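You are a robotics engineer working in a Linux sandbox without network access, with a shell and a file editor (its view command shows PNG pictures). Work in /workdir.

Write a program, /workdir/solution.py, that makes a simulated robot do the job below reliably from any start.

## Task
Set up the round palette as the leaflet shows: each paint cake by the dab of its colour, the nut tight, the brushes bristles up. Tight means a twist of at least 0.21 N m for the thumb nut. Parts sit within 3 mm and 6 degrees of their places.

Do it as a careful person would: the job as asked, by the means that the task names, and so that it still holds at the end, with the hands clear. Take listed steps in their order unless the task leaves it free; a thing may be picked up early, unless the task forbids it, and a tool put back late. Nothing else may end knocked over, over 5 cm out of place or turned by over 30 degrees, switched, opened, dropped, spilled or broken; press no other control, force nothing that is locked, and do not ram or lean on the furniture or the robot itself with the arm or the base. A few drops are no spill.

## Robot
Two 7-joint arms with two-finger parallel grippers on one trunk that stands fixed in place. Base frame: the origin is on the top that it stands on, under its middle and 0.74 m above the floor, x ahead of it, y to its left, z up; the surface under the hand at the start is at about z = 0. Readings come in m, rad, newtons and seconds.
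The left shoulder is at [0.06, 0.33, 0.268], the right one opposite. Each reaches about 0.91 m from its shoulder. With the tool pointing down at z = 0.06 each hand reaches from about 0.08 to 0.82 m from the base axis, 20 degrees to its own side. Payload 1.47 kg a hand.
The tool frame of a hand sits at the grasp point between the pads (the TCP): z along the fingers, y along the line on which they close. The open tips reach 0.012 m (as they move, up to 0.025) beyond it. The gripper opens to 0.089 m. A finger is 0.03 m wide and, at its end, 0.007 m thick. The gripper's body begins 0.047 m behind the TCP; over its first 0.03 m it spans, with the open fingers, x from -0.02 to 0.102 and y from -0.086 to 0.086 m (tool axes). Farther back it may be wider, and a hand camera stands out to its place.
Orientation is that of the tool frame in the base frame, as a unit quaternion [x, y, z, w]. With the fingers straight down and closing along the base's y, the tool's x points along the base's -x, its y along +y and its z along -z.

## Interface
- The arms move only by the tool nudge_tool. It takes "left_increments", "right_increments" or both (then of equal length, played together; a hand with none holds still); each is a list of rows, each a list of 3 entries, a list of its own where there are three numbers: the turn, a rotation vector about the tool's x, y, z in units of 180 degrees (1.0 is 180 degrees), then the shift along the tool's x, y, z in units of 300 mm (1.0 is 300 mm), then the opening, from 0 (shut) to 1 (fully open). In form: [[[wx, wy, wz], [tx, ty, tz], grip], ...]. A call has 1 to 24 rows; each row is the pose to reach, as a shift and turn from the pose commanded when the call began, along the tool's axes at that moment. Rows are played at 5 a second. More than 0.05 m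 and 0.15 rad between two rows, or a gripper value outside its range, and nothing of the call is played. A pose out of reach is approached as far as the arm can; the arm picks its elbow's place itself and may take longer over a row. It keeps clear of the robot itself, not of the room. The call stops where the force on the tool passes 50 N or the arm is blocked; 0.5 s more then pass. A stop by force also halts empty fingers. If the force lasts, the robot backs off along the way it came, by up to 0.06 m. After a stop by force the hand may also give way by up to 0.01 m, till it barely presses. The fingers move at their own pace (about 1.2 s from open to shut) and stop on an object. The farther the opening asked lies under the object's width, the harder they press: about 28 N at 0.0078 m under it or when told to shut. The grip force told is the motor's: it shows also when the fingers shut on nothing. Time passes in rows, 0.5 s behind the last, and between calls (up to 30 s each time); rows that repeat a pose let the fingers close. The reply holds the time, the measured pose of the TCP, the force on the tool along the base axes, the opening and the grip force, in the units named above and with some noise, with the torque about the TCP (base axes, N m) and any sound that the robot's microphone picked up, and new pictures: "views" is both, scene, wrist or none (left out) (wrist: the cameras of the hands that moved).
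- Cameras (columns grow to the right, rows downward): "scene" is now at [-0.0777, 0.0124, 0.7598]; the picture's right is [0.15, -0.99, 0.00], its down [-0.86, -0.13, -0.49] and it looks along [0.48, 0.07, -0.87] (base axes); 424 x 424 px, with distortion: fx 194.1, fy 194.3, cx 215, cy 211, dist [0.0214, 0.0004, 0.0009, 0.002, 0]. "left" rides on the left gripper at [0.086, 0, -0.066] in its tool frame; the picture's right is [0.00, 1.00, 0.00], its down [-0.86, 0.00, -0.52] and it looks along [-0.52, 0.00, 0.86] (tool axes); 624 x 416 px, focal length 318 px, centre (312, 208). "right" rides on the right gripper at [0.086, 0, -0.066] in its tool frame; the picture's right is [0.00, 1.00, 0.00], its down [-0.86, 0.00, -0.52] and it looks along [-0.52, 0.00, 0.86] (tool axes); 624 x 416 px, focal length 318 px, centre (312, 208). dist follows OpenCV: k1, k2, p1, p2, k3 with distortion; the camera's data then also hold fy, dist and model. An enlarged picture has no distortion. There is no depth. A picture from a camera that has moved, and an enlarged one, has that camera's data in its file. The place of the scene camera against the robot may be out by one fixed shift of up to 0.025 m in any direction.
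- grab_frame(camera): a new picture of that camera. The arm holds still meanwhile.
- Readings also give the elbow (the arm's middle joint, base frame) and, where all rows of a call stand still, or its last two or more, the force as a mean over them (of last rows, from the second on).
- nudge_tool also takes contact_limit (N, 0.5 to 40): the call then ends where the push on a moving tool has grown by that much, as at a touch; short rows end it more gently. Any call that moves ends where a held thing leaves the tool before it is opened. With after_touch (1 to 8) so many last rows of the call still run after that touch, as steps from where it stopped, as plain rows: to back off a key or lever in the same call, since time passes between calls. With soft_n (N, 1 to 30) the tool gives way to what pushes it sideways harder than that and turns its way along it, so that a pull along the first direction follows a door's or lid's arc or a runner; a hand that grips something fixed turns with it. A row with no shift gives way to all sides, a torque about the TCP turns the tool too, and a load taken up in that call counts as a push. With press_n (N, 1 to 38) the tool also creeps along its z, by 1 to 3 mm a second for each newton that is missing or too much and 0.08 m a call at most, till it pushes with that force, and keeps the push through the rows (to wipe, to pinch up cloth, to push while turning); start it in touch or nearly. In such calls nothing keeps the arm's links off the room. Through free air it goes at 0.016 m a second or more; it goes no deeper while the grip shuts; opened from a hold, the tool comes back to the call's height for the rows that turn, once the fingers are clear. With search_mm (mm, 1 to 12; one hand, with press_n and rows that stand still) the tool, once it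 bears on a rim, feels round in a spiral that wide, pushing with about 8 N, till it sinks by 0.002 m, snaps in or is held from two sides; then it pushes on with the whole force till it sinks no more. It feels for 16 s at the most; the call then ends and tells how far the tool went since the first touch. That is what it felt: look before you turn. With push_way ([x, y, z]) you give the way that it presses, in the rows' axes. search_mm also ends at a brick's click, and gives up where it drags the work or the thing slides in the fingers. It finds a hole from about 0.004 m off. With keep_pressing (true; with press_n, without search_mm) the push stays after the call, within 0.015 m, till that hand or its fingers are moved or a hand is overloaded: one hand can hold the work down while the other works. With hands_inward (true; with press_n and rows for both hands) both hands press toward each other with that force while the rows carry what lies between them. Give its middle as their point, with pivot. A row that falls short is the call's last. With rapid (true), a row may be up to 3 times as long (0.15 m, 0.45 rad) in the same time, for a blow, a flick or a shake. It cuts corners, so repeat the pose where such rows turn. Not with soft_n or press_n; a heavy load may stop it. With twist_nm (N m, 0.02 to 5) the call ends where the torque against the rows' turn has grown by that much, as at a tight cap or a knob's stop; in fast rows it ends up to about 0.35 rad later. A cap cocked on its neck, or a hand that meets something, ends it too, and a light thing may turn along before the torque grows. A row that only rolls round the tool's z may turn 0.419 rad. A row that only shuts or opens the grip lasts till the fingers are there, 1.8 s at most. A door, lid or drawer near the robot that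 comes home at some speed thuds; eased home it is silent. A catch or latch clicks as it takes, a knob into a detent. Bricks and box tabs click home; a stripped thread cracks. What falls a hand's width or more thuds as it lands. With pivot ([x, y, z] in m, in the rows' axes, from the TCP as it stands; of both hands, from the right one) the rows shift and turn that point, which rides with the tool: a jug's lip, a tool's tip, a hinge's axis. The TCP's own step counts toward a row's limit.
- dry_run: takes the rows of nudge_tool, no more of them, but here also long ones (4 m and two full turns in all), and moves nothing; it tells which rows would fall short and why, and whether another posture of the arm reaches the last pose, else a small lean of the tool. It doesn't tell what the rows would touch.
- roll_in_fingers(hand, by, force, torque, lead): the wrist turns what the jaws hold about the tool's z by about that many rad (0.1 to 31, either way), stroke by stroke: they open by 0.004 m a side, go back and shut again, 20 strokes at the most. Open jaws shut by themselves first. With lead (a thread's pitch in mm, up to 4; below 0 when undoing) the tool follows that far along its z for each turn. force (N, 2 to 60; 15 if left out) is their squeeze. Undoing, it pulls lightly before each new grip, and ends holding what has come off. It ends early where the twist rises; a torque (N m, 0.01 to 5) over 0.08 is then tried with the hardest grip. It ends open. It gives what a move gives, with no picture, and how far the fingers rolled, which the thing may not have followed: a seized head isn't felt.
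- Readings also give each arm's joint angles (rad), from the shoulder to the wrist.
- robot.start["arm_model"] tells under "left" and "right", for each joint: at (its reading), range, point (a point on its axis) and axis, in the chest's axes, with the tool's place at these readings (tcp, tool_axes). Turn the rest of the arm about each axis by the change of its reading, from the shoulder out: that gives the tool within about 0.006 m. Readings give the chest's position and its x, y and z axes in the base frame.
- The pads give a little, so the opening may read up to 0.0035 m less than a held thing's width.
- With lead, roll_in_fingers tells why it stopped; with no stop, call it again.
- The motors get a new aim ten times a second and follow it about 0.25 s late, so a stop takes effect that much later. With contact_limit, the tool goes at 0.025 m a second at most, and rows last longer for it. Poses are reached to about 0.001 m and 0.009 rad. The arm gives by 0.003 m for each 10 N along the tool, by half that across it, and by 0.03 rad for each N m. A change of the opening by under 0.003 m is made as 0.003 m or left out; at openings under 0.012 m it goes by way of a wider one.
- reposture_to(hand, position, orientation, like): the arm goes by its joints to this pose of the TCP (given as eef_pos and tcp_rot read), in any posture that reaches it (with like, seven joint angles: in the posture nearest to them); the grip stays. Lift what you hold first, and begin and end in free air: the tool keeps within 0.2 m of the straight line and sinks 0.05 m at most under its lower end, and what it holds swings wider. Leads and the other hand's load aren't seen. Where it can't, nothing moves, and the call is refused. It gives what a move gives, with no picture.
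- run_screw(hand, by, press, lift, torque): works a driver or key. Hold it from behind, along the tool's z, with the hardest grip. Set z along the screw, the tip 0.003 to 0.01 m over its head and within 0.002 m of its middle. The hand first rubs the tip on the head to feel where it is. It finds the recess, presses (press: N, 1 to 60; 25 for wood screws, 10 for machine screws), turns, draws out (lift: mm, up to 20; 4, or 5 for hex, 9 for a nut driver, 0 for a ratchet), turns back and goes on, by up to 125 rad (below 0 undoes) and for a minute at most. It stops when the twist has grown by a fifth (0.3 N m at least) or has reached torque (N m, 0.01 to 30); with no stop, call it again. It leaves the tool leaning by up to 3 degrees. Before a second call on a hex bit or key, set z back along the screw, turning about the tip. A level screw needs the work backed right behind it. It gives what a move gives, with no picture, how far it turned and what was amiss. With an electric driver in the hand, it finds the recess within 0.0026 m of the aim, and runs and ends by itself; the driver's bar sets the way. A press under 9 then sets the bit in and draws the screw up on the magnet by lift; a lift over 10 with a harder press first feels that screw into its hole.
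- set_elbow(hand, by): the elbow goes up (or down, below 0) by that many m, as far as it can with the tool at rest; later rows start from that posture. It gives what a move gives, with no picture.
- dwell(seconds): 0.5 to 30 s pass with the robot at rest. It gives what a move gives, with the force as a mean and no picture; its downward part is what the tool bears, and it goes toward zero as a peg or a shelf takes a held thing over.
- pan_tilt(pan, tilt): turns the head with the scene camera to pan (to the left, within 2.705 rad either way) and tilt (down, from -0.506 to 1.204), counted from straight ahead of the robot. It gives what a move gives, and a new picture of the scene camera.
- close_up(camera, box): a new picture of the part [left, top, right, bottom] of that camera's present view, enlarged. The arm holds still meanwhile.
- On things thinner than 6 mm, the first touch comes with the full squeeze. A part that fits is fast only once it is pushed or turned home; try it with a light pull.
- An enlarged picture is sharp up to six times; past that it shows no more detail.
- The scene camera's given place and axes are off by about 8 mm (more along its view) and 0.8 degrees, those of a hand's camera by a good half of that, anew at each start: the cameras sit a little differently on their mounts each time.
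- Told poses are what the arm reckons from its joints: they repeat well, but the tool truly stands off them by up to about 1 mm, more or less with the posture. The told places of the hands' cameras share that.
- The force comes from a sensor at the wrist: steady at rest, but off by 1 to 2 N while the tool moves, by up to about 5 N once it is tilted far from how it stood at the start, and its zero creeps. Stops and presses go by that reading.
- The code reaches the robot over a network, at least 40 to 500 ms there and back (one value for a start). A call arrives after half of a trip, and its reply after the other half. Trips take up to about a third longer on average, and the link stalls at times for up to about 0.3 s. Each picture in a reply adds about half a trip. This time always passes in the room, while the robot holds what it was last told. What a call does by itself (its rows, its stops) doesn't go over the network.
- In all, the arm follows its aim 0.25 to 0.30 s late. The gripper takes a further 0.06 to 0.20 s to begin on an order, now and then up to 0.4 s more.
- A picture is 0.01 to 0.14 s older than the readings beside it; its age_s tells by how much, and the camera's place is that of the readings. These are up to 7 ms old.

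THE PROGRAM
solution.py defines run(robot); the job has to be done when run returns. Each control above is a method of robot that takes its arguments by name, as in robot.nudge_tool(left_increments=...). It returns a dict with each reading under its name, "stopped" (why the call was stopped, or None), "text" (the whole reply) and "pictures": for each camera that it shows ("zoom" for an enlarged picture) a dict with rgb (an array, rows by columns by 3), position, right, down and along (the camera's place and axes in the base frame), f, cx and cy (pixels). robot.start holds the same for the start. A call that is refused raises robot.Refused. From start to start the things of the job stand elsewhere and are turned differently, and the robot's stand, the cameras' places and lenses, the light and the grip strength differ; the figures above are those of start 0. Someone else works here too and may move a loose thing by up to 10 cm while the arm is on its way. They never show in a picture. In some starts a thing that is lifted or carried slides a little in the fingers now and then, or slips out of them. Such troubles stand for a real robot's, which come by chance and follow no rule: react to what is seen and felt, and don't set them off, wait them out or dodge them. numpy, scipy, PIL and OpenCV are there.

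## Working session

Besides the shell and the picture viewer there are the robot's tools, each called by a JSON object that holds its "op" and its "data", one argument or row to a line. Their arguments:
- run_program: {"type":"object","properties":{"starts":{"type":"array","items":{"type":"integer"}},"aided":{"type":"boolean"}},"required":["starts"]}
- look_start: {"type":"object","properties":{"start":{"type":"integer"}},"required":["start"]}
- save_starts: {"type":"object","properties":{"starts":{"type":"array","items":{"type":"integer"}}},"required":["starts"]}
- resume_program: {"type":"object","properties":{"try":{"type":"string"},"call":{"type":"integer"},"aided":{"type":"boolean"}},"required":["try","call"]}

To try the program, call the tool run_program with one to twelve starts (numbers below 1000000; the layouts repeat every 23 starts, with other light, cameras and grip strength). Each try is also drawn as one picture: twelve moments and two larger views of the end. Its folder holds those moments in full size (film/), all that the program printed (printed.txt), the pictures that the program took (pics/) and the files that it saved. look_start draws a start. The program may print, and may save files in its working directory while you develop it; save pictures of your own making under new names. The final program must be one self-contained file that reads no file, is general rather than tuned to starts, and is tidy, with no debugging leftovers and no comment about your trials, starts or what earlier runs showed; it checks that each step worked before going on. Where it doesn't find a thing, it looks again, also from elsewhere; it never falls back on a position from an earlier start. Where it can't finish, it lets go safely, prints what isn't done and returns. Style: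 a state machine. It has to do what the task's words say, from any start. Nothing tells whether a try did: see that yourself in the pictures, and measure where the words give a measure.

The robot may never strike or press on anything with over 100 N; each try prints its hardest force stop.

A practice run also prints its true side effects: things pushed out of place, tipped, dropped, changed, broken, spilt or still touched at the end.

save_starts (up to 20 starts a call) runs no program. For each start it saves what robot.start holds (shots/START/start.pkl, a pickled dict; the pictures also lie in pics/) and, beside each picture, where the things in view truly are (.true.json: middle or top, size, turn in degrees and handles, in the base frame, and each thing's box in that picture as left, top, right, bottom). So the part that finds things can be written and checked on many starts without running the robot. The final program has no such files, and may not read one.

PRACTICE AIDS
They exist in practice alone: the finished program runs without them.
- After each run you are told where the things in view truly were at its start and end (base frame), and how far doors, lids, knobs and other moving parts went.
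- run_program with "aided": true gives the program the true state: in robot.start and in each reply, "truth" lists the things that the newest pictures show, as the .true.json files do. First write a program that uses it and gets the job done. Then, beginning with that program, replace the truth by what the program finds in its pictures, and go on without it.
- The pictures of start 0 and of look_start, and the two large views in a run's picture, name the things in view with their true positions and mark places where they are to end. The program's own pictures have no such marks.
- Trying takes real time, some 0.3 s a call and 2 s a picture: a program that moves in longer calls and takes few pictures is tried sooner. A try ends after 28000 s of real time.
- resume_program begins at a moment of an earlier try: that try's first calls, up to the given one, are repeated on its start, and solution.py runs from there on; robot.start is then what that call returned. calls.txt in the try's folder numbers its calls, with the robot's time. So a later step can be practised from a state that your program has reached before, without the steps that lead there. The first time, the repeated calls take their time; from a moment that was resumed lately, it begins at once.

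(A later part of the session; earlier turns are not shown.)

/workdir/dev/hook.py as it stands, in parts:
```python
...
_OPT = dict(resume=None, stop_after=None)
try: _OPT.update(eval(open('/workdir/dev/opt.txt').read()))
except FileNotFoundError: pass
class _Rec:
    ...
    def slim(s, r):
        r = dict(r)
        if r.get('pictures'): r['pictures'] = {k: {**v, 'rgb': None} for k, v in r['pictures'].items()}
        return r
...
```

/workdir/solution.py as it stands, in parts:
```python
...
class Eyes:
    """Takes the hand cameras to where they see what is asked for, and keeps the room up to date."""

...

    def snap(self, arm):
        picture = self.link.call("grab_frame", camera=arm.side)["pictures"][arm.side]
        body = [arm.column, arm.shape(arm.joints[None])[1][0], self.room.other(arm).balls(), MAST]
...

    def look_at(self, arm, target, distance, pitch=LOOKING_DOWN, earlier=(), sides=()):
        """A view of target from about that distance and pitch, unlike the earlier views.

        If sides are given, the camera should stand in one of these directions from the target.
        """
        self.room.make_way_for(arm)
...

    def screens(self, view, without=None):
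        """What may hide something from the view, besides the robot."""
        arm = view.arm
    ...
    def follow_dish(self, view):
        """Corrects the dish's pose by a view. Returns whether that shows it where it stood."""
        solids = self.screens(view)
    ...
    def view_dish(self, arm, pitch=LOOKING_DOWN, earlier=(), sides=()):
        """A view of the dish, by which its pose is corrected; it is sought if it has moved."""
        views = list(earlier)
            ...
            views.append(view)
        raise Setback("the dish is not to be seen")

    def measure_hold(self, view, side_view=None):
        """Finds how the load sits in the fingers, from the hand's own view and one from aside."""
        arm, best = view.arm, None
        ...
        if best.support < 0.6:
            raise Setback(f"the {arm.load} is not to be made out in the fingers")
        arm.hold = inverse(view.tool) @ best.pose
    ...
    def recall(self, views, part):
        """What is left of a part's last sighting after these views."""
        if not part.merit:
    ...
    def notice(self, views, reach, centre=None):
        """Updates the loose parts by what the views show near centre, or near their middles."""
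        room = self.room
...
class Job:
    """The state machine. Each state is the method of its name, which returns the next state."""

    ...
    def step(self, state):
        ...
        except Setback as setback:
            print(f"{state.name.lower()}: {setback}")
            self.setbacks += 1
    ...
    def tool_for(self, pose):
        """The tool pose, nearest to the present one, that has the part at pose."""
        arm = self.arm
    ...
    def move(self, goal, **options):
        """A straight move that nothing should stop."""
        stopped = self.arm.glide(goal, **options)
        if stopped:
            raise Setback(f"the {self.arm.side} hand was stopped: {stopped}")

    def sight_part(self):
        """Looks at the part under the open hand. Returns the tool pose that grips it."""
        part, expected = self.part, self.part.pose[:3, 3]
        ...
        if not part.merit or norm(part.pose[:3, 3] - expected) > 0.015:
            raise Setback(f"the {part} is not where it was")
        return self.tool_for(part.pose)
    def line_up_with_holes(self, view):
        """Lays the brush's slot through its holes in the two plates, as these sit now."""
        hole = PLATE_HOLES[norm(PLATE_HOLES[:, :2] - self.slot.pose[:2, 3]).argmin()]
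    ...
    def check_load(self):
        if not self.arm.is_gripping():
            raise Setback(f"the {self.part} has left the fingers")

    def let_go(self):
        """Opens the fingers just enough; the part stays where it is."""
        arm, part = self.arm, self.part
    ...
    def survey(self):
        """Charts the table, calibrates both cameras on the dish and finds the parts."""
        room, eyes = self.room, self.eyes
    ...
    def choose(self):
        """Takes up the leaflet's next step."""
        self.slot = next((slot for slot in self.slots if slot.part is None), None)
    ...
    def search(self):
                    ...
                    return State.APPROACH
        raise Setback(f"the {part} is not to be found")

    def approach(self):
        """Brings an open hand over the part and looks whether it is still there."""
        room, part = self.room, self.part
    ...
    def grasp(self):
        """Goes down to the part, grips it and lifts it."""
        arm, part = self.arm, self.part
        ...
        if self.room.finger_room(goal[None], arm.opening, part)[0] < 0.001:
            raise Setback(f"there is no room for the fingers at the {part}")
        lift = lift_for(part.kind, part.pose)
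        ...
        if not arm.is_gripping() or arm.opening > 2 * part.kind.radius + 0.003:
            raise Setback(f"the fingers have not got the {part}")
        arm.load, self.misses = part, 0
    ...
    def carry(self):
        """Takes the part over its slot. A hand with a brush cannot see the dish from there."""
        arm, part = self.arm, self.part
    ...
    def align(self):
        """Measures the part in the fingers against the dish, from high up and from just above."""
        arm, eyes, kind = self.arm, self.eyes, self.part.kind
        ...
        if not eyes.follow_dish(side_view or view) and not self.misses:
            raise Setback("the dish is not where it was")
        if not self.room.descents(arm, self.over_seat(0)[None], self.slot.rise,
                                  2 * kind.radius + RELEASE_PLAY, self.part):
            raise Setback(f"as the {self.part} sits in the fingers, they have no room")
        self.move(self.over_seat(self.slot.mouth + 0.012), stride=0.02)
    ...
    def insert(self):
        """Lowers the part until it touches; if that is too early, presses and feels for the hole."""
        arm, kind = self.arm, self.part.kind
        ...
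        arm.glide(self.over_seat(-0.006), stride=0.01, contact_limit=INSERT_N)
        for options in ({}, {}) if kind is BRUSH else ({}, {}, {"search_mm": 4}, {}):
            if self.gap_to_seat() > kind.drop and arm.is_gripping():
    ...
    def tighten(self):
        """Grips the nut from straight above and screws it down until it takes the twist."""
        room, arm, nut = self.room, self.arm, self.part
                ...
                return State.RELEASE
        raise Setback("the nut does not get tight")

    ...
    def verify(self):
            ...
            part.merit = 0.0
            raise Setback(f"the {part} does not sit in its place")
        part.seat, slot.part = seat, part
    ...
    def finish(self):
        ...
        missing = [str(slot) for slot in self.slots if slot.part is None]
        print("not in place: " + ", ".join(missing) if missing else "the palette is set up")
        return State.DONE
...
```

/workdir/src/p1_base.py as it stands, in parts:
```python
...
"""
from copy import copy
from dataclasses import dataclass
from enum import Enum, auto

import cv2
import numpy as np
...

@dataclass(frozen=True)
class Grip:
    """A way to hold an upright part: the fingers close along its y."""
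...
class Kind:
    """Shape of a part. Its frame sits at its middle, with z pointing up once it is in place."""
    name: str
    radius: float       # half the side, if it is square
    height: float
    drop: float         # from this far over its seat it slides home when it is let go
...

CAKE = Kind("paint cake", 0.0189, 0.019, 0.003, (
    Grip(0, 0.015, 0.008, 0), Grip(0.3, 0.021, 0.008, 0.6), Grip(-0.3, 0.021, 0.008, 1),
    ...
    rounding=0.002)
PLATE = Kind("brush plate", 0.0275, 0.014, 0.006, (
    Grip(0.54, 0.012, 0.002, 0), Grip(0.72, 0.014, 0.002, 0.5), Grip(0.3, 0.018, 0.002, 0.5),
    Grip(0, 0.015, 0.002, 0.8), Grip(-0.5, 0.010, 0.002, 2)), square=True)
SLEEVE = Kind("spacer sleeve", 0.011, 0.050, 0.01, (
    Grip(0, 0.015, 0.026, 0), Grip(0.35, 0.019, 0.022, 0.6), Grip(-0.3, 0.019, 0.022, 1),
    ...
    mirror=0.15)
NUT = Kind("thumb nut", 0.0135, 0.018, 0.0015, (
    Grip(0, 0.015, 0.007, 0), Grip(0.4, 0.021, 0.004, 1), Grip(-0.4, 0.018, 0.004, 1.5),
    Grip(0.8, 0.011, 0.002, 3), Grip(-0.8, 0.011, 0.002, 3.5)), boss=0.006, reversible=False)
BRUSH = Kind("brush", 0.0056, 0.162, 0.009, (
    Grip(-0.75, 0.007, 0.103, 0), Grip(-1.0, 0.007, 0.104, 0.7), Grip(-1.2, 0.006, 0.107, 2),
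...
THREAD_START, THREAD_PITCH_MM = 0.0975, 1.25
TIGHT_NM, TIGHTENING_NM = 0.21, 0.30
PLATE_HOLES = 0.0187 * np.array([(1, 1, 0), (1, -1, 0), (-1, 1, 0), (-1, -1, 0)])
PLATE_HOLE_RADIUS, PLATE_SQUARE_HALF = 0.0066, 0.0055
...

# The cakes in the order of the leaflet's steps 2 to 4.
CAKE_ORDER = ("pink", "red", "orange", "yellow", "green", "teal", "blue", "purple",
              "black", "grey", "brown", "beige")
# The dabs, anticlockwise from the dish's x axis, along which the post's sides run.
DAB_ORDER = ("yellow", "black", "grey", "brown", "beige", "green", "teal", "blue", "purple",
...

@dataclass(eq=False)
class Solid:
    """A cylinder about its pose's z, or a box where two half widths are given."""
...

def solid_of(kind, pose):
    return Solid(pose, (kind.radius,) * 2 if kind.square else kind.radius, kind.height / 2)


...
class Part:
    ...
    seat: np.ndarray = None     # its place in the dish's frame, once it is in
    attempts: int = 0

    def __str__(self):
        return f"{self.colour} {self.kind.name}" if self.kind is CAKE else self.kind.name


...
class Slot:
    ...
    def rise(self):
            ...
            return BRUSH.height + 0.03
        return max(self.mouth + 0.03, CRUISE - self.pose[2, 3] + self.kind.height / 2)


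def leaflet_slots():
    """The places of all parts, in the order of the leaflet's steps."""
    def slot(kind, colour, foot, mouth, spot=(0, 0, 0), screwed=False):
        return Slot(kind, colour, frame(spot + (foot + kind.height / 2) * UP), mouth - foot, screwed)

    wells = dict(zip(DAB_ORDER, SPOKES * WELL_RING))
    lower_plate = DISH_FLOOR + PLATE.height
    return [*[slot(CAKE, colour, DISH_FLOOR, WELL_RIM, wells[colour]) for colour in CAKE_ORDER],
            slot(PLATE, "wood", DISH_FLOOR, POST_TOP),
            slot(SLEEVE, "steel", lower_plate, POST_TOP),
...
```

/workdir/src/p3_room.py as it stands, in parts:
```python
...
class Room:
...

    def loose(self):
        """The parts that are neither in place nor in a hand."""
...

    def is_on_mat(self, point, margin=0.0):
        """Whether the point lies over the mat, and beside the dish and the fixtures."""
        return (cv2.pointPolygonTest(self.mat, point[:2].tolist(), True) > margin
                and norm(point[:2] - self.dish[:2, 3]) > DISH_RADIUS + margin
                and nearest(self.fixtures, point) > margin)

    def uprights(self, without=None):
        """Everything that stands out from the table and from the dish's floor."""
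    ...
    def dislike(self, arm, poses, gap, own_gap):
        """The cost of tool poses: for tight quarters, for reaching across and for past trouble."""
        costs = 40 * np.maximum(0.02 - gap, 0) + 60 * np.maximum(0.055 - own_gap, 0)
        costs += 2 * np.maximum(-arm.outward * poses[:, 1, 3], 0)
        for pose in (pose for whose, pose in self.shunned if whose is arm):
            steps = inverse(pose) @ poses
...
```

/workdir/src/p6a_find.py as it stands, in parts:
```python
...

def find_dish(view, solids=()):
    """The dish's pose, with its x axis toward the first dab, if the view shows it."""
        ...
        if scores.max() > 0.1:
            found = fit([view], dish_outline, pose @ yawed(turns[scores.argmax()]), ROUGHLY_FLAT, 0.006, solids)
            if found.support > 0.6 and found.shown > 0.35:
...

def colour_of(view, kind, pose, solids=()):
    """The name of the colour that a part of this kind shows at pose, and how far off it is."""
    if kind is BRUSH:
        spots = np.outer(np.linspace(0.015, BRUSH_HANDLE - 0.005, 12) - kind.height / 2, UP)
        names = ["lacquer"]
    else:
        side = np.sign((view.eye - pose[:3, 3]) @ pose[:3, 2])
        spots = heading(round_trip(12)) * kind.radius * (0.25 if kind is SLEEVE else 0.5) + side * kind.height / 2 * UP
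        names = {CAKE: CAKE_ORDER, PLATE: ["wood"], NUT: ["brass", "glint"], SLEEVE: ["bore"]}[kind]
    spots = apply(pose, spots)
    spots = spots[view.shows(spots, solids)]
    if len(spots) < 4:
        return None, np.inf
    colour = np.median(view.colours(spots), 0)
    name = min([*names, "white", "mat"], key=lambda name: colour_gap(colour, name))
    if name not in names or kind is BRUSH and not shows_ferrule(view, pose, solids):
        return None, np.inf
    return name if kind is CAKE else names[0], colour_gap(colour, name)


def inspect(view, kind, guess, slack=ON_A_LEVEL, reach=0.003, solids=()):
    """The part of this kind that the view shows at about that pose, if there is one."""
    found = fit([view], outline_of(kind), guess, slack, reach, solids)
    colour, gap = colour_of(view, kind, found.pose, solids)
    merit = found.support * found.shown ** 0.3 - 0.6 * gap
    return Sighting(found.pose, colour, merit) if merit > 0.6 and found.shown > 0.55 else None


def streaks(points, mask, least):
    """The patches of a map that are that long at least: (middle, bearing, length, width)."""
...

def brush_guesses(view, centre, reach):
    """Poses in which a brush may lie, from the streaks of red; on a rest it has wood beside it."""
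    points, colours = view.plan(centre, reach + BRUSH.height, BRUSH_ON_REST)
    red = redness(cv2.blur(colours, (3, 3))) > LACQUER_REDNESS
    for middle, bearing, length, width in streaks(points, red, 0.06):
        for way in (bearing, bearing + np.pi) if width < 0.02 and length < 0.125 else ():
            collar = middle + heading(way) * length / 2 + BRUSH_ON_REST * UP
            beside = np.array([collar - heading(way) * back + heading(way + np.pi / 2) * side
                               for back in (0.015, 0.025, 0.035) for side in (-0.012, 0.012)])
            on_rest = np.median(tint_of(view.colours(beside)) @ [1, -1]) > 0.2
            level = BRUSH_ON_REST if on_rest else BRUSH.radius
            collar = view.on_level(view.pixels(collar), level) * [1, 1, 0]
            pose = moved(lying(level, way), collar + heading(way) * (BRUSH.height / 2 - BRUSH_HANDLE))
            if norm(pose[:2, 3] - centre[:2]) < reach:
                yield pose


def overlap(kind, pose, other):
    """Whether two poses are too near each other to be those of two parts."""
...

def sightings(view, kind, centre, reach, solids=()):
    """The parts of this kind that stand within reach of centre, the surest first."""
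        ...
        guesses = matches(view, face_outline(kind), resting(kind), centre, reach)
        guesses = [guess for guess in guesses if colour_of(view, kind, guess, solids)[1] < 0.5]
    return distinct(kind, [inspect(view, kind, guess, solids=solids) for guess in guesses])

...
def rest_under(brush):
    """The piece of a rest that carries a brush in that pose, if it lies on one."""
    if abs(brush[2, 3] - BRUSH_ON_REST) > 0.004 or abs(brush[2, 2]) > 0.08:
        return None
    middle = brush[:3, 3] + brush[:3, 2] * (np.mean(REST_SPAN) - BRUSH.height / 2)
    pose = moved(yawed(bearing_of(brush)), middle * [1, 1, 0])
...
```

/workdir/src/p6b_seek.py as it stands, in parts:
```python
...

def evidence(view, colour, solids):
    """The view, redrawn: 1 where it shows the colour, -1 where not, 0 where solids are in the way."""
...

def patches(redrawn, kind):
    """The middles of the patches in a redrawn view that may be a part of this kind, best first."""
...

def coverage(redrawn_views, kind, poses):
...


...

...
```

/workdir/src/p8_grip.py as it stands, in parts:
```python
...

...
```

View /workdir/pics/m.png

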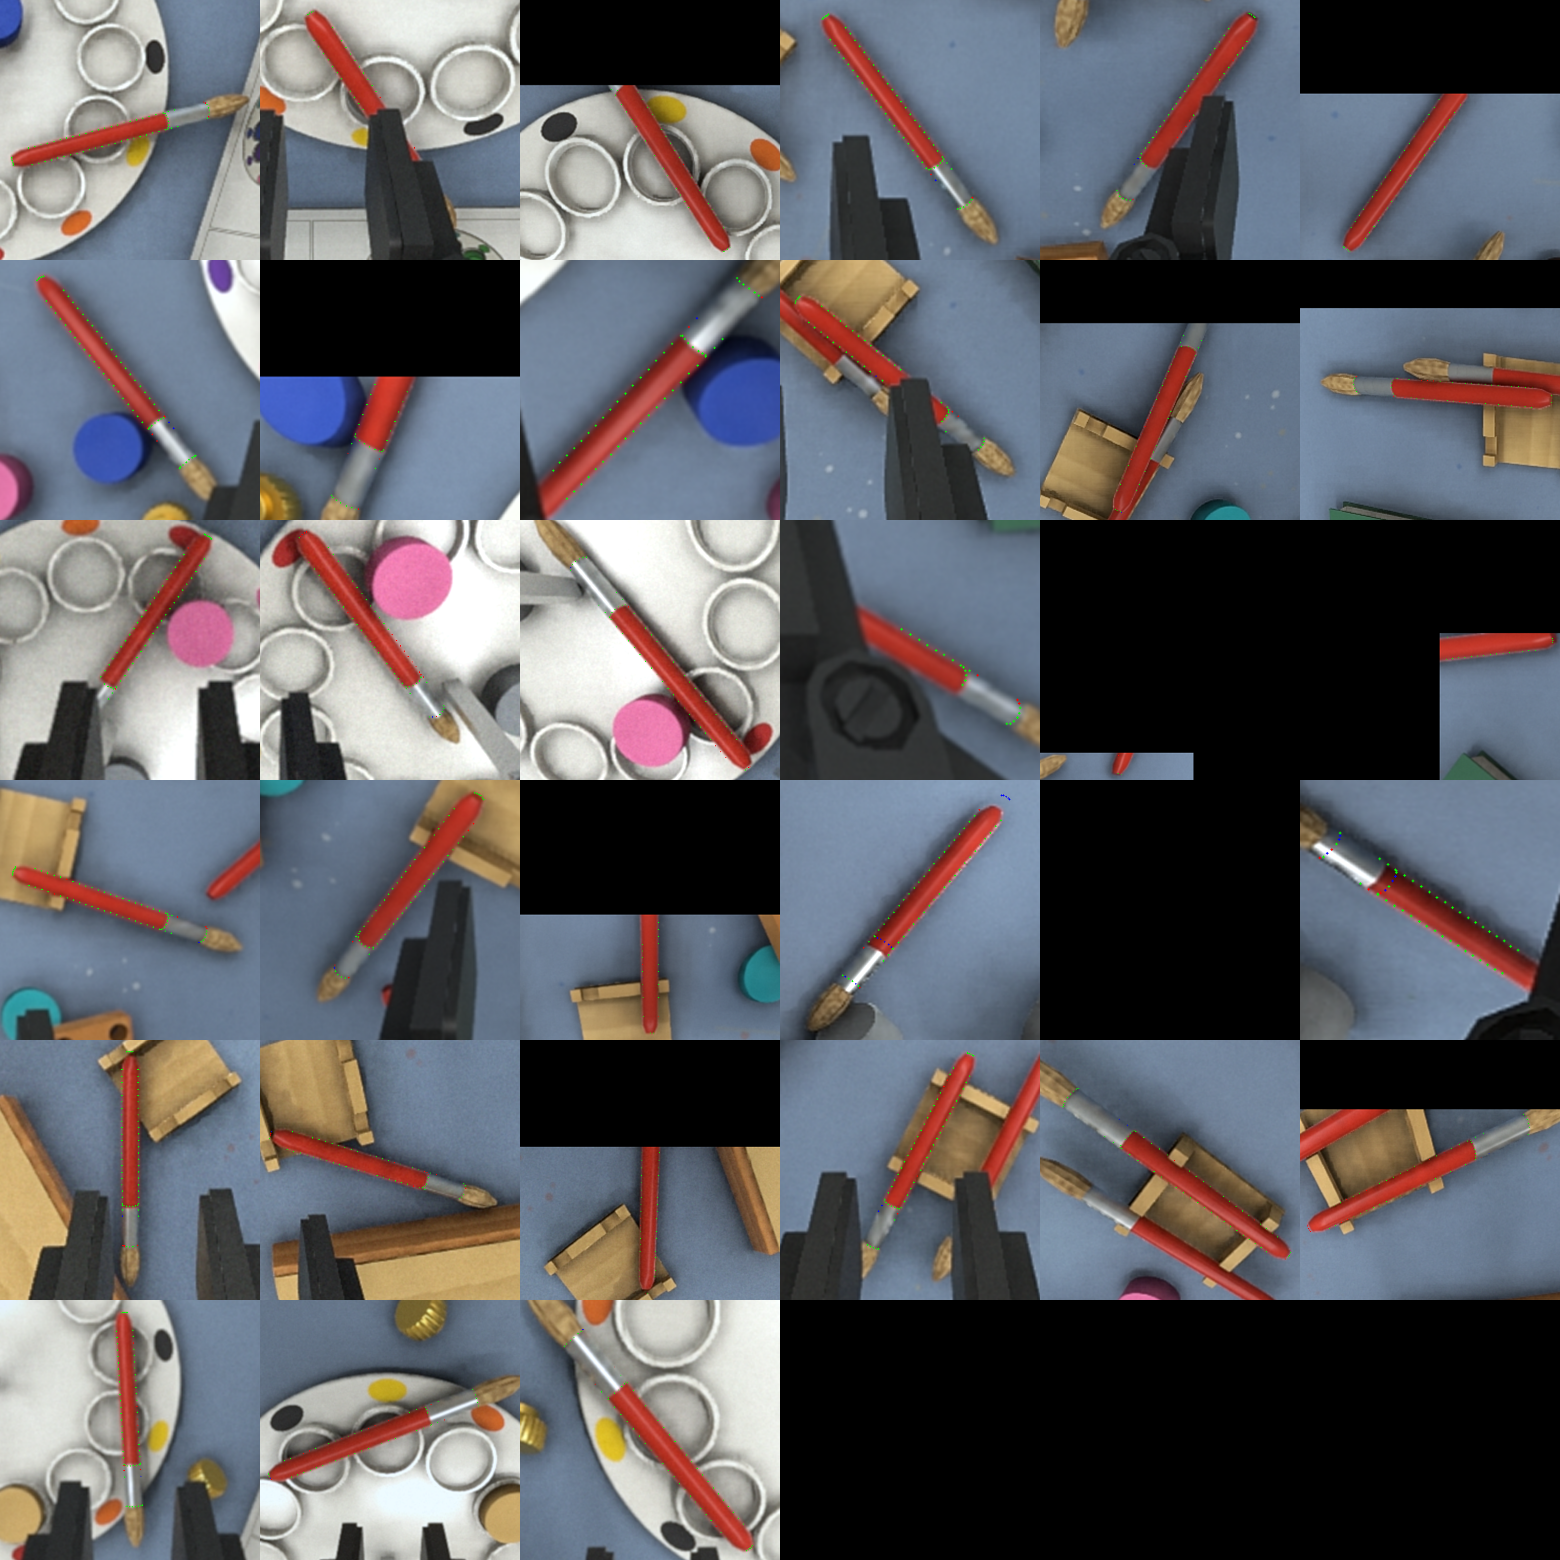

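```bash
cd /workdir; cat runs/021_start1/printed.txt | cut -c1-200 | head -30; python3 dev/lg.py 021_start1 | cut -c1-200 | sed -n 1,48p
```

```text
[[0.32, 0.084]] [320.2, 85.3, 128.7] [ 0.984  0.192  0.03   2.049 -0.012  0.934 -0.173]
(0.0, 0)
    glide [-0.4, -2.0, 0.0] F [-0.5, -0.1, 0.5] [-0.07, -0.07, 0.02] t 536.1 stopped in row 2 (right hand): the force on the tool changed by as muc
    press [-0.4, -2.0, 0.0] F [-1.3, -2.0, 4.1] [-0.05, 0.01, 0.03] t 537.2 
    ease [-0.4, -2.0, 0.0] F [-1.2, -1.7, 4.1] [-0.09, 0.04, 0.05] t 538.1 
    pull [-0.4, -2.0, 0.0] F [0.0, 0.0, -0.3] [0.0, 0.04, 0.03] t 539.7 stopped in row 3 (right hand): the force on the tool changed by as muc
(0.001, 0)
    glide [1.4, -0.9, 2.3] F [0.2, 0.9, 0.2] [-0.1, 0.0, 0.01] t 542.0 stopped in row 2 (right hand): the force on the tool changed by as muc
    press [1.4, -0.8, 2.3] F [-1.6, -1.9, 5.8] [-0.13, 0.04, 0.02] t 543.1 
    ease [1.5, -0.7, 2.3] F [-1.3, -1.6, 5.6] [-0.15, 0.07, 0.02] t 544.0 
    pull [0.9, -1.5, 3.3] F [-0.5, 0.2, -0.7] [-0.04, -0.07, 0.01] t 545.3 None
(-0.001, 0)
    glide [-0.4, -1.4, -0.3] F [-0.2, -0.5, 0.5] [0.03, -0.03, 0.0] t 547.6 stopped in row 2 (right hand): the force on the tool changed by as muc
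    press [-0.5, -1.4, -0.3] F [0.9, -1.9, 5.3] [-0.06, 0.06, 0.03] t 548.7 
    ease [-0.5, -1.4, -0.4] F [0.6, -1.8, 5.1] [-0.04, 0.0, 0.02] t 549.7 
    pull [-0.4, -1.4, -0.3] F [1.0, 0.1, 0.1] [0.01, 0.0, 0.0] t 551.1 stopped in row 3 (right hand): the force on the tool changed by as muc
(0, 0.001)
    glide [-0.8, 0.0, 2.2] F [-0.1, 0.4, 0.2] [-0.04, -0.05, 0.02] t 553.4 stopped in row 2 (right hand): the force on the tool changed by as muc
    press [-0.8, 0.1, 2.2] F [-1.7, -1.9, 6.0] [-0.17, -0.01, 0.0] t 554.5 
    ease [-0.8, 0.0, 2.2] F [-1.1, 0.4, 3.3] [-0.06, -0.01, 0.01] t 555.4 
    pull [-1.0, -0.4, 3.7] F [0.0, 0.0, -0.4] [0.0, 0.0, 0.01] t 556.8 None
(0, -0.001)
    glide [-0.7, -2.0, -0.4] F [-0.3, 0.4, 0.7] [-0.03, -0.03, 0.03] t 559.0 stopped in row 2 (right hand): the force on the tool changed by as muc
    press [-0.7, -2.0, -0.4] F [-1.9, 0.0, 5.8] [-0.06, 0.01, -0.02] t 560.1 
    ease [-0.7, -2.1, -0.4] F [-1.1, 1.1, 3.5] [-0.04, 0.01, -0.02] t 561.1 
    pull [-0.7, -2.0, -0.4] F [-0.2, 0.8, 0.5] [0.06, -0.04, 0.01] t 562.4 stopped in row 3 (right hand): the force on the tool changed by as muc
(0.0015, 0)
    glide [1.7, -0.9, 1.9] F [-0.2, 0.2, 0.4] [-0.06, -0.02, 0.01] t 565.5 stopped in row 2 (right hand): the force on the tool changed by as muc
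    press [1.8, -1.0, 1.9] F [-0.9, 1.0, 3.6] [-0.05, 0.04, 0.02] t 566.6 
    ease [1.8, -1.0, 1.9] F [-1.1, 0.8, 3.7] [-0.03, 0.0, 0.01] t 567.5 
1 pic right
2 nudge r 1r g17.4  [319.8, 83.8, 134.8] F [-0.3, -0.1, -0.6] w 0.0276 18.6 
3 nudge r 2r g17.4 {'contact_limit': 5} [319.8, 83.3, 128.7] F [-0.5, -0.1, 0.5] w 0.0276 18.5 stopped in row 2 : the force on the tool changed by as much as was ask
4 nudge r 2r g17.4 {'press_n': 5, 'push_way': [-0.0, -0.0, 1.0]} [319.8, 83.3, 128.7] F [-1.3, -2.0, 4.1] w 0.0276 18.5 
5 nudge r 1r g17.4  [319.8, 83.3, 128.7] F [-1.2, -1.7, 4.1] w 0.0276 18.9 
6 nudge r 3r g17.4 {'contact_limit': 3} [319.8, 83.3, 128.7] F [0.0, 0.0, -0.3] w 0.0276 18.0 stopped in row 3 : the force on the tool changed by as much as was ask
7 nudge r 1r g17.4  [320.7, 83.1, 134.2] F [-0.1, 0.1, -0.9] w 0.0276 18.2 
8 nudge r 2r g17.4 {'contact_limit': 5} [321.6, 84.4, 131.0] F [0.2, 0.9, 0.2] w 0.0276 19.0 stopped in row 2 : the force on the tool changed by as much as was ask
9 nudge r 2r g17.4 {'press_n': 5, 'push_way': [-0.0, -0.0, 1.0]} [321.6, 84.5, 131.0] F [-1.6, -1.9, 5.8] w 0.0276 18.1 
10 nudge r 1r g17.4  [321.7, 84.6, 131.0] F [-1.3, -1.6, 5.6] w 0.0276 18.4 
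11 nudge r 3r g17.4 {'contact_limit': 3} [321.1, 83.8, 132.0] F [-0.5, 0.2, -0.7] w 0.0276 18.6 
12 nudge r 1r g17.4  [318.8, 83.5, 134.9] F [-0.3, 0.0, -1.0] w 0.0276 18.4 
13 nudge r 2r g17.4 {'contact_limit': 5} [319.8, 83.9, 128.4] F [-0.2, -0.5, 0.5] w 0.0276 19.0 stopped in row 2 : the force on the tool changed by as much as was ask
14 nudge r 2r g17.4 {'press_n': 5, 'push_way': [0.0, -0.0, 1.0]} [319.7, 83.9, 128.4] F [0.9, -1.9, 5.3] w 0.0276 18.5 
15 nudge r 1r g17.4  [319.7, 83.9, 128.3] F [0.6, -1.8, 5.1] w 0.0276 18.5 
16 nudge r 3r g17.4 {'contact_limit': 3} [319.8, 83.9, 128.4] F [1.0, 0.1, 0.1] w 0.0276 17.8 stopped in row 3 : the force on the tool changed by as much as was ask
17 nudge r 1r g17.4  [318.4, 84.1, 134.3] F [0.2, -0.2, -0.5] w 0.0276 18.6 
18 nudge r 2r g17.4 {'contact_limit': 5} [319.4, 85.3, 130.9] F [-0.1, 0.4, 0.2] w 0.0276 18.8 stopped in row 2 : the force on the tool changed by as much as was ask
19 nudge r 2r g17.4 {'press_n': 5, 'push_way': [-0.0, -0.0, 1.0]} [319.4, 85.4, 130.9] F [-1.7, -1.9, 6.0] w 0.0276 19.0 
20 nudge r 1r g17.4  [319.4, 85.3, 130.9] F [-1.1, 0.4, 3.3] w 0.0276 18.5 
21 nudge r 3r g17.4 {'contact_limit': 3} [319.2, 84.9, 132.4] F [0.0, 0.0, -0.4] w 0.0276 18.3 
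22 nudge r 1r g17.4  [319.3, 82.6, 134.1] F [0.0, 0.2, -1.3] w 0.0276 18.4 
23 nudge r 2r g17.4 {'contact_limit': 5} [319.5, 83.3, 128.3] F [-0.3, 0.4, 0.7] w 0.0276 18.7 stopped in row 2 : the force on the tool changed by as much as was ask
24 nudge r 2r g17.4 {'press_n': 5, 'push_way': [-0.0, -0.0, 1.0]} [319.5, 83.3, 128.3] F [-1.9, 0.0, 5.8] w 0.0276 18.6 
25 nudge r 1r g17.4  [319.5, 83.2, 128.3] F [-1.1, 1.1, 3.5] w 0.0276 18.6 
26 nudge r 3r g17.4 {'contact_limit': 3} [319.5, 83.3, 128.3] F [-0.2, 0.8, 0.5] w 0.0276 18.2 stopped in row 3 : the force on the tool changed by as much as was ask
27 nudge r 1r g17.4  [321.2, 83.5, 135.6] F [0.1, 0.3, -0.5] w 0.0276 18.8 
28 nudge r 2r g17.4 {'contact_limit': 5} [321.9, 84.4, 130.6] F [-0.2, 0.2, 0.4] w 0.0276 18.4 stopped in row 2 : the force on the tool changed by as much as was ask
29 nudge r 2r g17.4 {'press_n': 5, 'push_way': [-0.0, -0.0, 1.0]} [322.0, 84.3, 130.6] F [-0.9, 1.0, 3.6] w 0.0276 18.7 
30 nudge r 1r g17.4  [322.0, 84.3, 130.6] F [-1.1, 0.8, 3.7] w 0.0276 18.3 
31 nudge r 3r g17.4 {'contact_limit': 3} [321.6, 83.7, 132.2] F [-0.1, 0.5, -0.4] w 0.0276 18.7 
32 nudge r 1r g17.4  [317.9, 82.8, 132.5] F [0.2, 0.1, -0.9] w 0.0276 18.6 
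33 nudge r 2r g17.4 {'contact_limit': 5} [318.8, 82.9, 128.3] F [1.9, 1.8, -2.1] w 0.0273 18.8 stopped in row 2 : the force on the tool changed by as much as was ask
34 nudge r 2r g17.4 {'press_n': 5, 'push_way': [-0.0, -0.0, 1.0]} [318.5, 83.2, 127.9] F [1.8, -0.2, 2.5] w 0.0273 18.7 
35 nudge r 1r g17.4  [318.5, 83.2, 127.9] F [2.1, -0.2, 2.6] w 0.0273 18.0 
36 nudge r 3r g17.4 {'contact_limit': 3} [318.6, 83.0, 127.9] F [1.2, 0.3, 0.5] w 0.0273 18.3 stopped in row 3 : the force on the tool changed by as much as was ask
37 nudge r 1r g17.4  [318.9, 85.0, 134.5] F [0.1, 0.1, -0.9] w 0.0273 18.4 
38 nudge r 2r g17.4 {'contact_limit': 5} [319.3, 85.3, 130.4] F [0.1, 0.5, 0.1] w 0.0273 17.9 stopped in row 2 : the force on the tool changed by as much as was ask
39 nudge r 2r g17.4 {'press_n': 5, 'push_way': [-0.0, -0.0, 1.0]} [319.2, 85.3, 130.4] F [-0.6, -1.1, 4.1] w 0.0273 18.5 
40 nudge r 1r g17.4  [319.2, 85.4, 130.4] F [-0.7, -1.2, 4.1] w 0.0273 18.4 
41 nudge r 3r g17.4 {'contact_limit': 3} [318.6, 84.6, 132.7] F [-0.1, 0.4, -1.0] w 0.0273 18.8 
42 nudge r 1r g17.4  [319.5, 81.5, 132.3] F [0.1, 0.1, -1.0] w 0.0273 18.3 
43 nudge r 2r g17.4 {'contact_limit': 5} [319.3, 83.1, 127.6] F [-0.6, 3.2, 0.2] w 0.0273 18.0 stopped in row 2 : the force on the tool changed by as much as was ask
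44 nudge r 2r g17.4 {'press_n': 5, 'push_way': [-0.0, -0.0, 1.0]} [319.3, 83.1, 127.5] F [-2.0, 2.5, 5.1] w 0.0273 19.0 
45 nudge r 1r g17.4  [319.3, 83.1, 127.5] F [-2.1, 2.7, 5.0] w 0.0273 18.4 
46 nudge r 3r g17.4 {'contact_limit': 3} [319.2, 83.1, 127.6] F [-0.3, 4.2, 0.1] w 0.0273 18.8 stopped in row 3 : the force on the tool changed by as much as was ask
47 nudge r 1r g17.4  [321.1, 80.1, 134.5] F [0.5, 0.0, 0.4] w 0.0273 18.5 
48 nudge r 2r g17.4 {'contact_limit': 5} [321.1, 80.3, 130.2] F [0.3, 0.3, 0.2] w 0.0273 18.8 stopped in row 2 : the force on the tool changed by as much as was ask
```

```bash
cd /workdir; python3 - <<'E'
import sys; sys.path[:0]=['/workdir/dev']
from sub import sub
# ---- base
sub('src/p1_base.py','''from enum import Enum, auto
''','''from enum import Enum, auto
from functools import partial
''')
sub('src/p1_base.py','''    Grip(0.8, 0.011, 0.002, 3), Grip(-0.8, 0.011, 0.002, 3.5)), boss''','''    Grip(0.8, 0.0115, -0.004, 3), Grip(-0.8, 0.0115, -0.004, 3.5)), boss''')
sub('src/p1_base.py','''TIGHT_NM, TIGHTENING_NM = 0.21, 0.30
''','''TIGHTENING_NM = 0.30            # the task asks for 0.21 at least
SEAT_SHIFT, BRUSH_SEAT_SHIFT, SEAT_TURN = 0.0025, 0.005, np.radians(5.5)
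''')
sub('src/p1_base.py','''def solid_of(kind, pose):
    return Solid(pose, (kind.radius,) * 2 if kind.square else kind.radius, kind.height / 2)
''','''def solid_of(kind, pose, margin=0.0):
    radius = kind.radius + margin
    return Solid(pose, (radius, radius) if kind.square else radius, kind.height / 2 + margin)
''')
sub('src/p1_base.py','''    attempts: int = 0

    def __str__(self):
        return f"{self.colour} {self.kind.name}" if self.kind is CAKE else self.kind.name
''','''    upset: bool = False         # whether it may lie any way up, on anything
    attempts: int = 0

    def __str__(self):
        return f"{self.colour} {self.kind.name}" if self.kind is CAKE else self.kind.name

    def lose(self):
        """Notes that only a close look can tell where the part is."""
        self.merit, self.upset, self.seat = 0.0, True, None
''')
sub('src/p1_base.py','''        return max(self.mouth + 0.03, CRUISE - self.pose[2, 3] + self.kind.height / 2)
''','''        return max(self.mouth + 0.03, CRUISE - self.pose[2, 3] + self.kind.height / 2)

    def is_for(self, part):
        return part.kind is self.kind and part.colour == self.colour

    def holds(self, pose):
        """Whether a part at that pose in the dish's frame sits in this slot."""
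        error = inverse(self.pose) @ matched(self.kind, pose, self.pose)
        shift = np.hypot(norm(error[:2, 3]), max(error[2, 3], 0))
        return (shift < (BRUSH_SEAT_SHIFT if self.kind is BRUSH else SEAT_SHIFT)
                and norm(turn_of(error)) < SEAT_TURN)
''')
# ---- room
sub('src/p3_room.py','''    def uprights(self, without=None):''','''    def free_spots(self, arm, without):
        """A few places on the mat, in the arm's easy reach, that are far from everything."""
        grid = np.meshgrid(np.arange(0.2, 0.56, 0.03), np.arange(-0.1, 0.6, 0.03) * arm.outward, [0])
        points = np.array([point for point in np.stack(grid, -1).reshape(-1, 3) if self.is_on_mat(point, 0.04)])
        gaps = nearest(self.solids(without), points, 0.1)
        return points[np.argsort(0.15 * norm(points - (0.36, 0.25 * arm.outward, 0)) - gaps)[:9:3]]

    def uprights(self, without=None):''')
sub('src/p3_room.py','''        costs += 2 * np.maximum(-arm.outward * poses[:, 1, 3], 0)
''','''        costs += 2 * np.maximum(-arm.outward * poses[:, 1, 3], 0) + 3 * np.abs(poses[:, 2, 1])
''')
sub('src/p3_room.py','''"""The cost of tool poses: for tight quarters, for reaching across and for past trouble."""''','''"""The cost of tool poses: for tight quarters, reaching across, leaning jaws and past trouble."""''')
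# ---- find
s=open('src/p6a_find.py').read()
a=s.index('def colour_of('); b=s.index('def streaks(')
s=s[:a]+'''def colour_of(view, kind, pose, solids=()):
    """The name of the colour that a part of this kind shows at pose, and how far off it is."""
    spots, normals = skin_of(kind)
    face_up = abs(pose[2, 2]) > 0.7 and kind is not BRUSH
    chosen = norm(spots[:, :2]) < 0.55 * kind.radius if face_up else normals[:, 2] == 0
    spots, normals = apply(pose, spots[chosen]), unit(normals[chosen]) @ pose[:3, :3].T
    facing = np.sum(normals * unit(view.eye - spots), 1)
    spots = spots[(facing > 0.6 * facing.max()) & view.shows(spots, solids)]
    if len(spots) < 3 or kind is BRUSH and not shows_ferrule(view, pose, solids):
        return None, np.inf
    colour = np.median(view.colours(spots), 0)
    gaps = {name: min(colour_gap(colour, look) for look in looks_of(name))
            for name in (*kind.colours, "mat", *(["white"] if kind is CAKE else []))}
    name = min(gaps, key=gaps.get)
    return (name, gaps[name]) if name in kind.colours else (None, np.inf)


def inspect(view, kind, guess):
    """The part of this kind that the view shows at about that pose, if there is one."""
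    found = fit([view], outline_of(kind), guess, ON_A_LEVEL, 0.003)
    colour, gap = colour_of(view, kind, found.pose)
    merit = min(found.support + kind.mirror, 1) * found.shown ** 0.3 - 0.6 * gap
    return Sighting(found.pose, colour, merit) if merit > 0.6 and found.shown > 0.55 else None


'''+s[b:]
a=s.index('def brush_guesses('); b=s.index('def overlap(')
s=s[:a]+'''def brush_guesses(view, centre, reach):
    """Poses in which a brush may lie on a rest: streaks of red with wood beside them."""
    points, colours = view.plan(centre, reach + BRUSH.height, BRUSH_ON_REST)
    red = redness(cv2.blur(colours, (3, 3))) > LACQUER_REDNESS
    for middle, bearing, length, width in streaks(points, red, 0.06):
        for way in (bearing, bearing + np.pi) if width < 0.02 and length < 0.125 else ():
            pose = moved(lying(BRUSH_ON_REST, way),
                         middle + heading(way) * (length / 2 + BRUSH.height / 2 - BRUSH_HANDLE))
            beside = apply(pose, np.array([(0, side, along) for side in (-0.012, 0.012) for along in (-0.01, 0, 0.01)]))
            wooden = tint_of(view.colours(beside)) @ [1, -1] > 0.2
            if wooden.sum() >= 2 and norm(pose[:2, 3] - centre[:2]) < reach:
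                yield pose


'''+s[b:]
s=s.replace('def sightings(view, kind, centre, reach, solids=()):','def sightings(view, kind, centre, reach):').replace('if colour_of(view, kind, guess, solids)[1] < 0.5]','if colour_of(view, kind, guess)[1] < 0.5]').replace('inspect(view, kind, guess, solids=solids)','inspect(view, kind, guess)')
s=s.replace('def find_dish(view, solids=()):','def find_dish(view):').replace('ROUGHLY_FLAT, 0.006, solids)','ROUGHLY_FLAT, 0.006)')
s=s.replace('''    if abs(brush[2, 3] - BRUSH_ON_REST) > 0.004 or abs(brush[2, 2]) > 0.08:
        return None
''','').replace('"""The piece of a rest that carries a brush in that pose, if it lies on one."""','"""The piece of a rest that carries a brush in that pose."""')
open('src/p6a_find.py','w').write(s)
# kinds get their colours
s=open('src/p1_base.py').read()
a=s.index('# The cakes in the order of'); b=s.index('# The dabs, anticlockwise')
order=s[a:b]; s=s[:a]+s[b:]
s=s.replace('''    name: str
    radius: float ''','''    name: str
    colours: tuple
    radius: float ''')
s=s.replace('CAKE = Kind("paint cake", ',order+'CAKE = Kind("paint cake", CAKE_ORDER, ').replace('Kind("brush plate", ','Kind("brush plate", ("wood",), ').replace('Kind("spacer sleeve", ','Kind("spacer sleeve", ("steel",), ').replace('Kind("thumb nut", ','Kind("thumb nut", ("brass",), ').replace('Kind("brush", ','Kind("brush", ("lacquer",), ')
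open('src/p1_base.py','w').write(s)

s=open('src/p6b_seek.py').read()
a=s.index('def evidence('); b=s.index('def patches(')
s=s[:a]+'''def redraw(view, colour, known, alike):
    """The view with 1 where it shows that colour and -1 where it does not.

    It has 0 where a known solid may be in the way, or where the colour is that of an alike one.
    """
    smooth = cv2.blur(view.image, (3, 3))

    def gap(names, shading):
        return np.min([colour_gap(smooth, name, shading) for name in names], 0)

    def free_of(solids):
        pixels = np.stack(np.meshgrid(*(np.arange(1.5, size, 4) for size in view.size)), -1)
        return cv2.resize(view.shows(view.on_level(pixels, 0), solids).astype(np.float32), view.size)

    looks = looks_of(colour)
    coloured = (gap(looks, 0.3) < 0.33) & (gap(looks, 0.05) < gap(("mat", "white"), 0.05))
    redrawn = copy(view)
    redrawn.image = cv2.GaussianBlur(np.where(coloured, free_of(alike), -free_of(known)), (0, 0), 1.2)
    return redrawn


'''+s[b:]
a=s.index('def coverage('); b=s.index('def covering_poses(')
s=s[:a]+'''def coverage(redrawn_views, kind, poses):
    """For each pose: the area of right less that of wrong colour that a part covers, and their sum.

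    The areas are told in mean silhouettes. A pose that sinks into the table is marked down.
    """
    spots, normals = skin_of(kind)
    shares = normals * 2 / norm(normals).sum() / len(redrawn_views)
    spots, shares = apply(poses, spots), shares @ np.swapaxes(poses[:, :3, :3], 1, 2)
    values = np.hstack([np.abs(np.sum(shares * unit(view.eye - spots), -1)) * view.colours(spots)
                        for view in redrawn_views])
    sunk = np.maximum(-spots[..., 2].min(1) - 0.001, 0)
    return values.sum(1) - 100 * sunk, np.abs(values).sum(1)


'''+s[b:]
s=s[:s.index('def locate(')]+'''def locate(views, redrawn_views, part, hint, solids):
    """The likeliest sighting of a part at the patch that the first of the views shows at hint."""
    kind = part.kind
    middle = frame(np.mean(kind.span) * UP)
    guesses = covering_poses(redrawn_views, kind, hint)[:16:2]
    if not kind.reversible:
        guesses = np.concatenate([guesses, guesses @ middle @ OVERTURNED @ inverse(middle)])
    fits = [fit(views, outline_of(kind), guess, ANY_WAY, 0.003, solids) for guess in guesses]
    poses = np.array([each.pose for each in fits])
    balance, area = coverage(redrawn_views, kind, poses)
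    merits = np.array([each.support + kind.mirror for each in fits]) * np.clip(1.8 * balance / (area + 0.25), 0, 1)
    # The plain top of a nut fits its underside as well, so the underside is given the edge.
    best = np.argmax(merits - 0.1 * (kind is NUT) * poses[:, 2, 2])
    return Sighting(poses[best], part.colour, merits[best])


'''
open('src/p6b_seek.py','w').write(s)
E
cat > src/p7_eyes.py <<'E'
# ---------------------------------------------------------------------------------------------
# Looking
# ---------------------------------------------------------------------------------------------

IN_HAND = (0.004, 0.0007, 0.004, 0.01, 0.12, 0.02)      # slack between the pads, in tool axes
IN_HAND_UNTURNED = (0.004, 0.0007, 0.004, 0.01, 0.003, 0.02)
SLIDES = [frame((x, 0, z), (0, turn, 0)) for turn in (0, 0.2, -0.2)
          for x in (0, 0.006, -0.006) for z in (0, 0.006, -0.004)]
CALIBRATION_VIEWS = ((0.42, LOOKING_DOWN), (0.24, LOOKING_DOWN), (0.22, 0.15), (0.26, 0.9), (0.22, -0.15))


class Eyes:
    """Takes the hand cameras to where they see what is asked for, and keeps the room up to date."""

    def __init__(self, link, room):
        self.link, self.room = link, room

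    def snap(self, arm):
        picture = self.link.call("grab_frame", camera=arm.side)["pictures"][arm.side]
        body = [arm.column, arm.shape(arm.joints[None])[1][0], self.room.other(arm).balls(), MAST]
        return View(arm, picture, np.vstack(body))

    def look_at(self, arm, target, distance, pitch=LOOKING_DOWN, earlier=(), sides=()):
        """A view of target from about that distance and pitch, unlike the earlier views.

        If sides are given, the camera should stand in one of these directions from the target.
        """
        self.room.make_way_for(arm)
        yaws, pitches, scales = (grid.ravel() for grid in np.meshgrid(
            round_trip(10), np.array([-0.45, -0.15, 0.15, LOOKING_DOWN, 0.9]), np.array([1, 1.35])))
        poses = yawed(yaws) @ FINGERS_DOWN @ frame(turn=np.outer(pitches, [0, 1, 0]))
        sights = apply(poses @ CAMERA_MOUNT, np.array([[0, -0.15 * distance, distance]]))[:, 0]
        eyes = (poses @ CAMERA_MOUNT)[:, :3, 3]
        poses = moved(poses, target - eyes - (sights - eyes) * scales[:, None])
        eyes = (poses @ CAMERA_MOUNT)[:, :3, 3]
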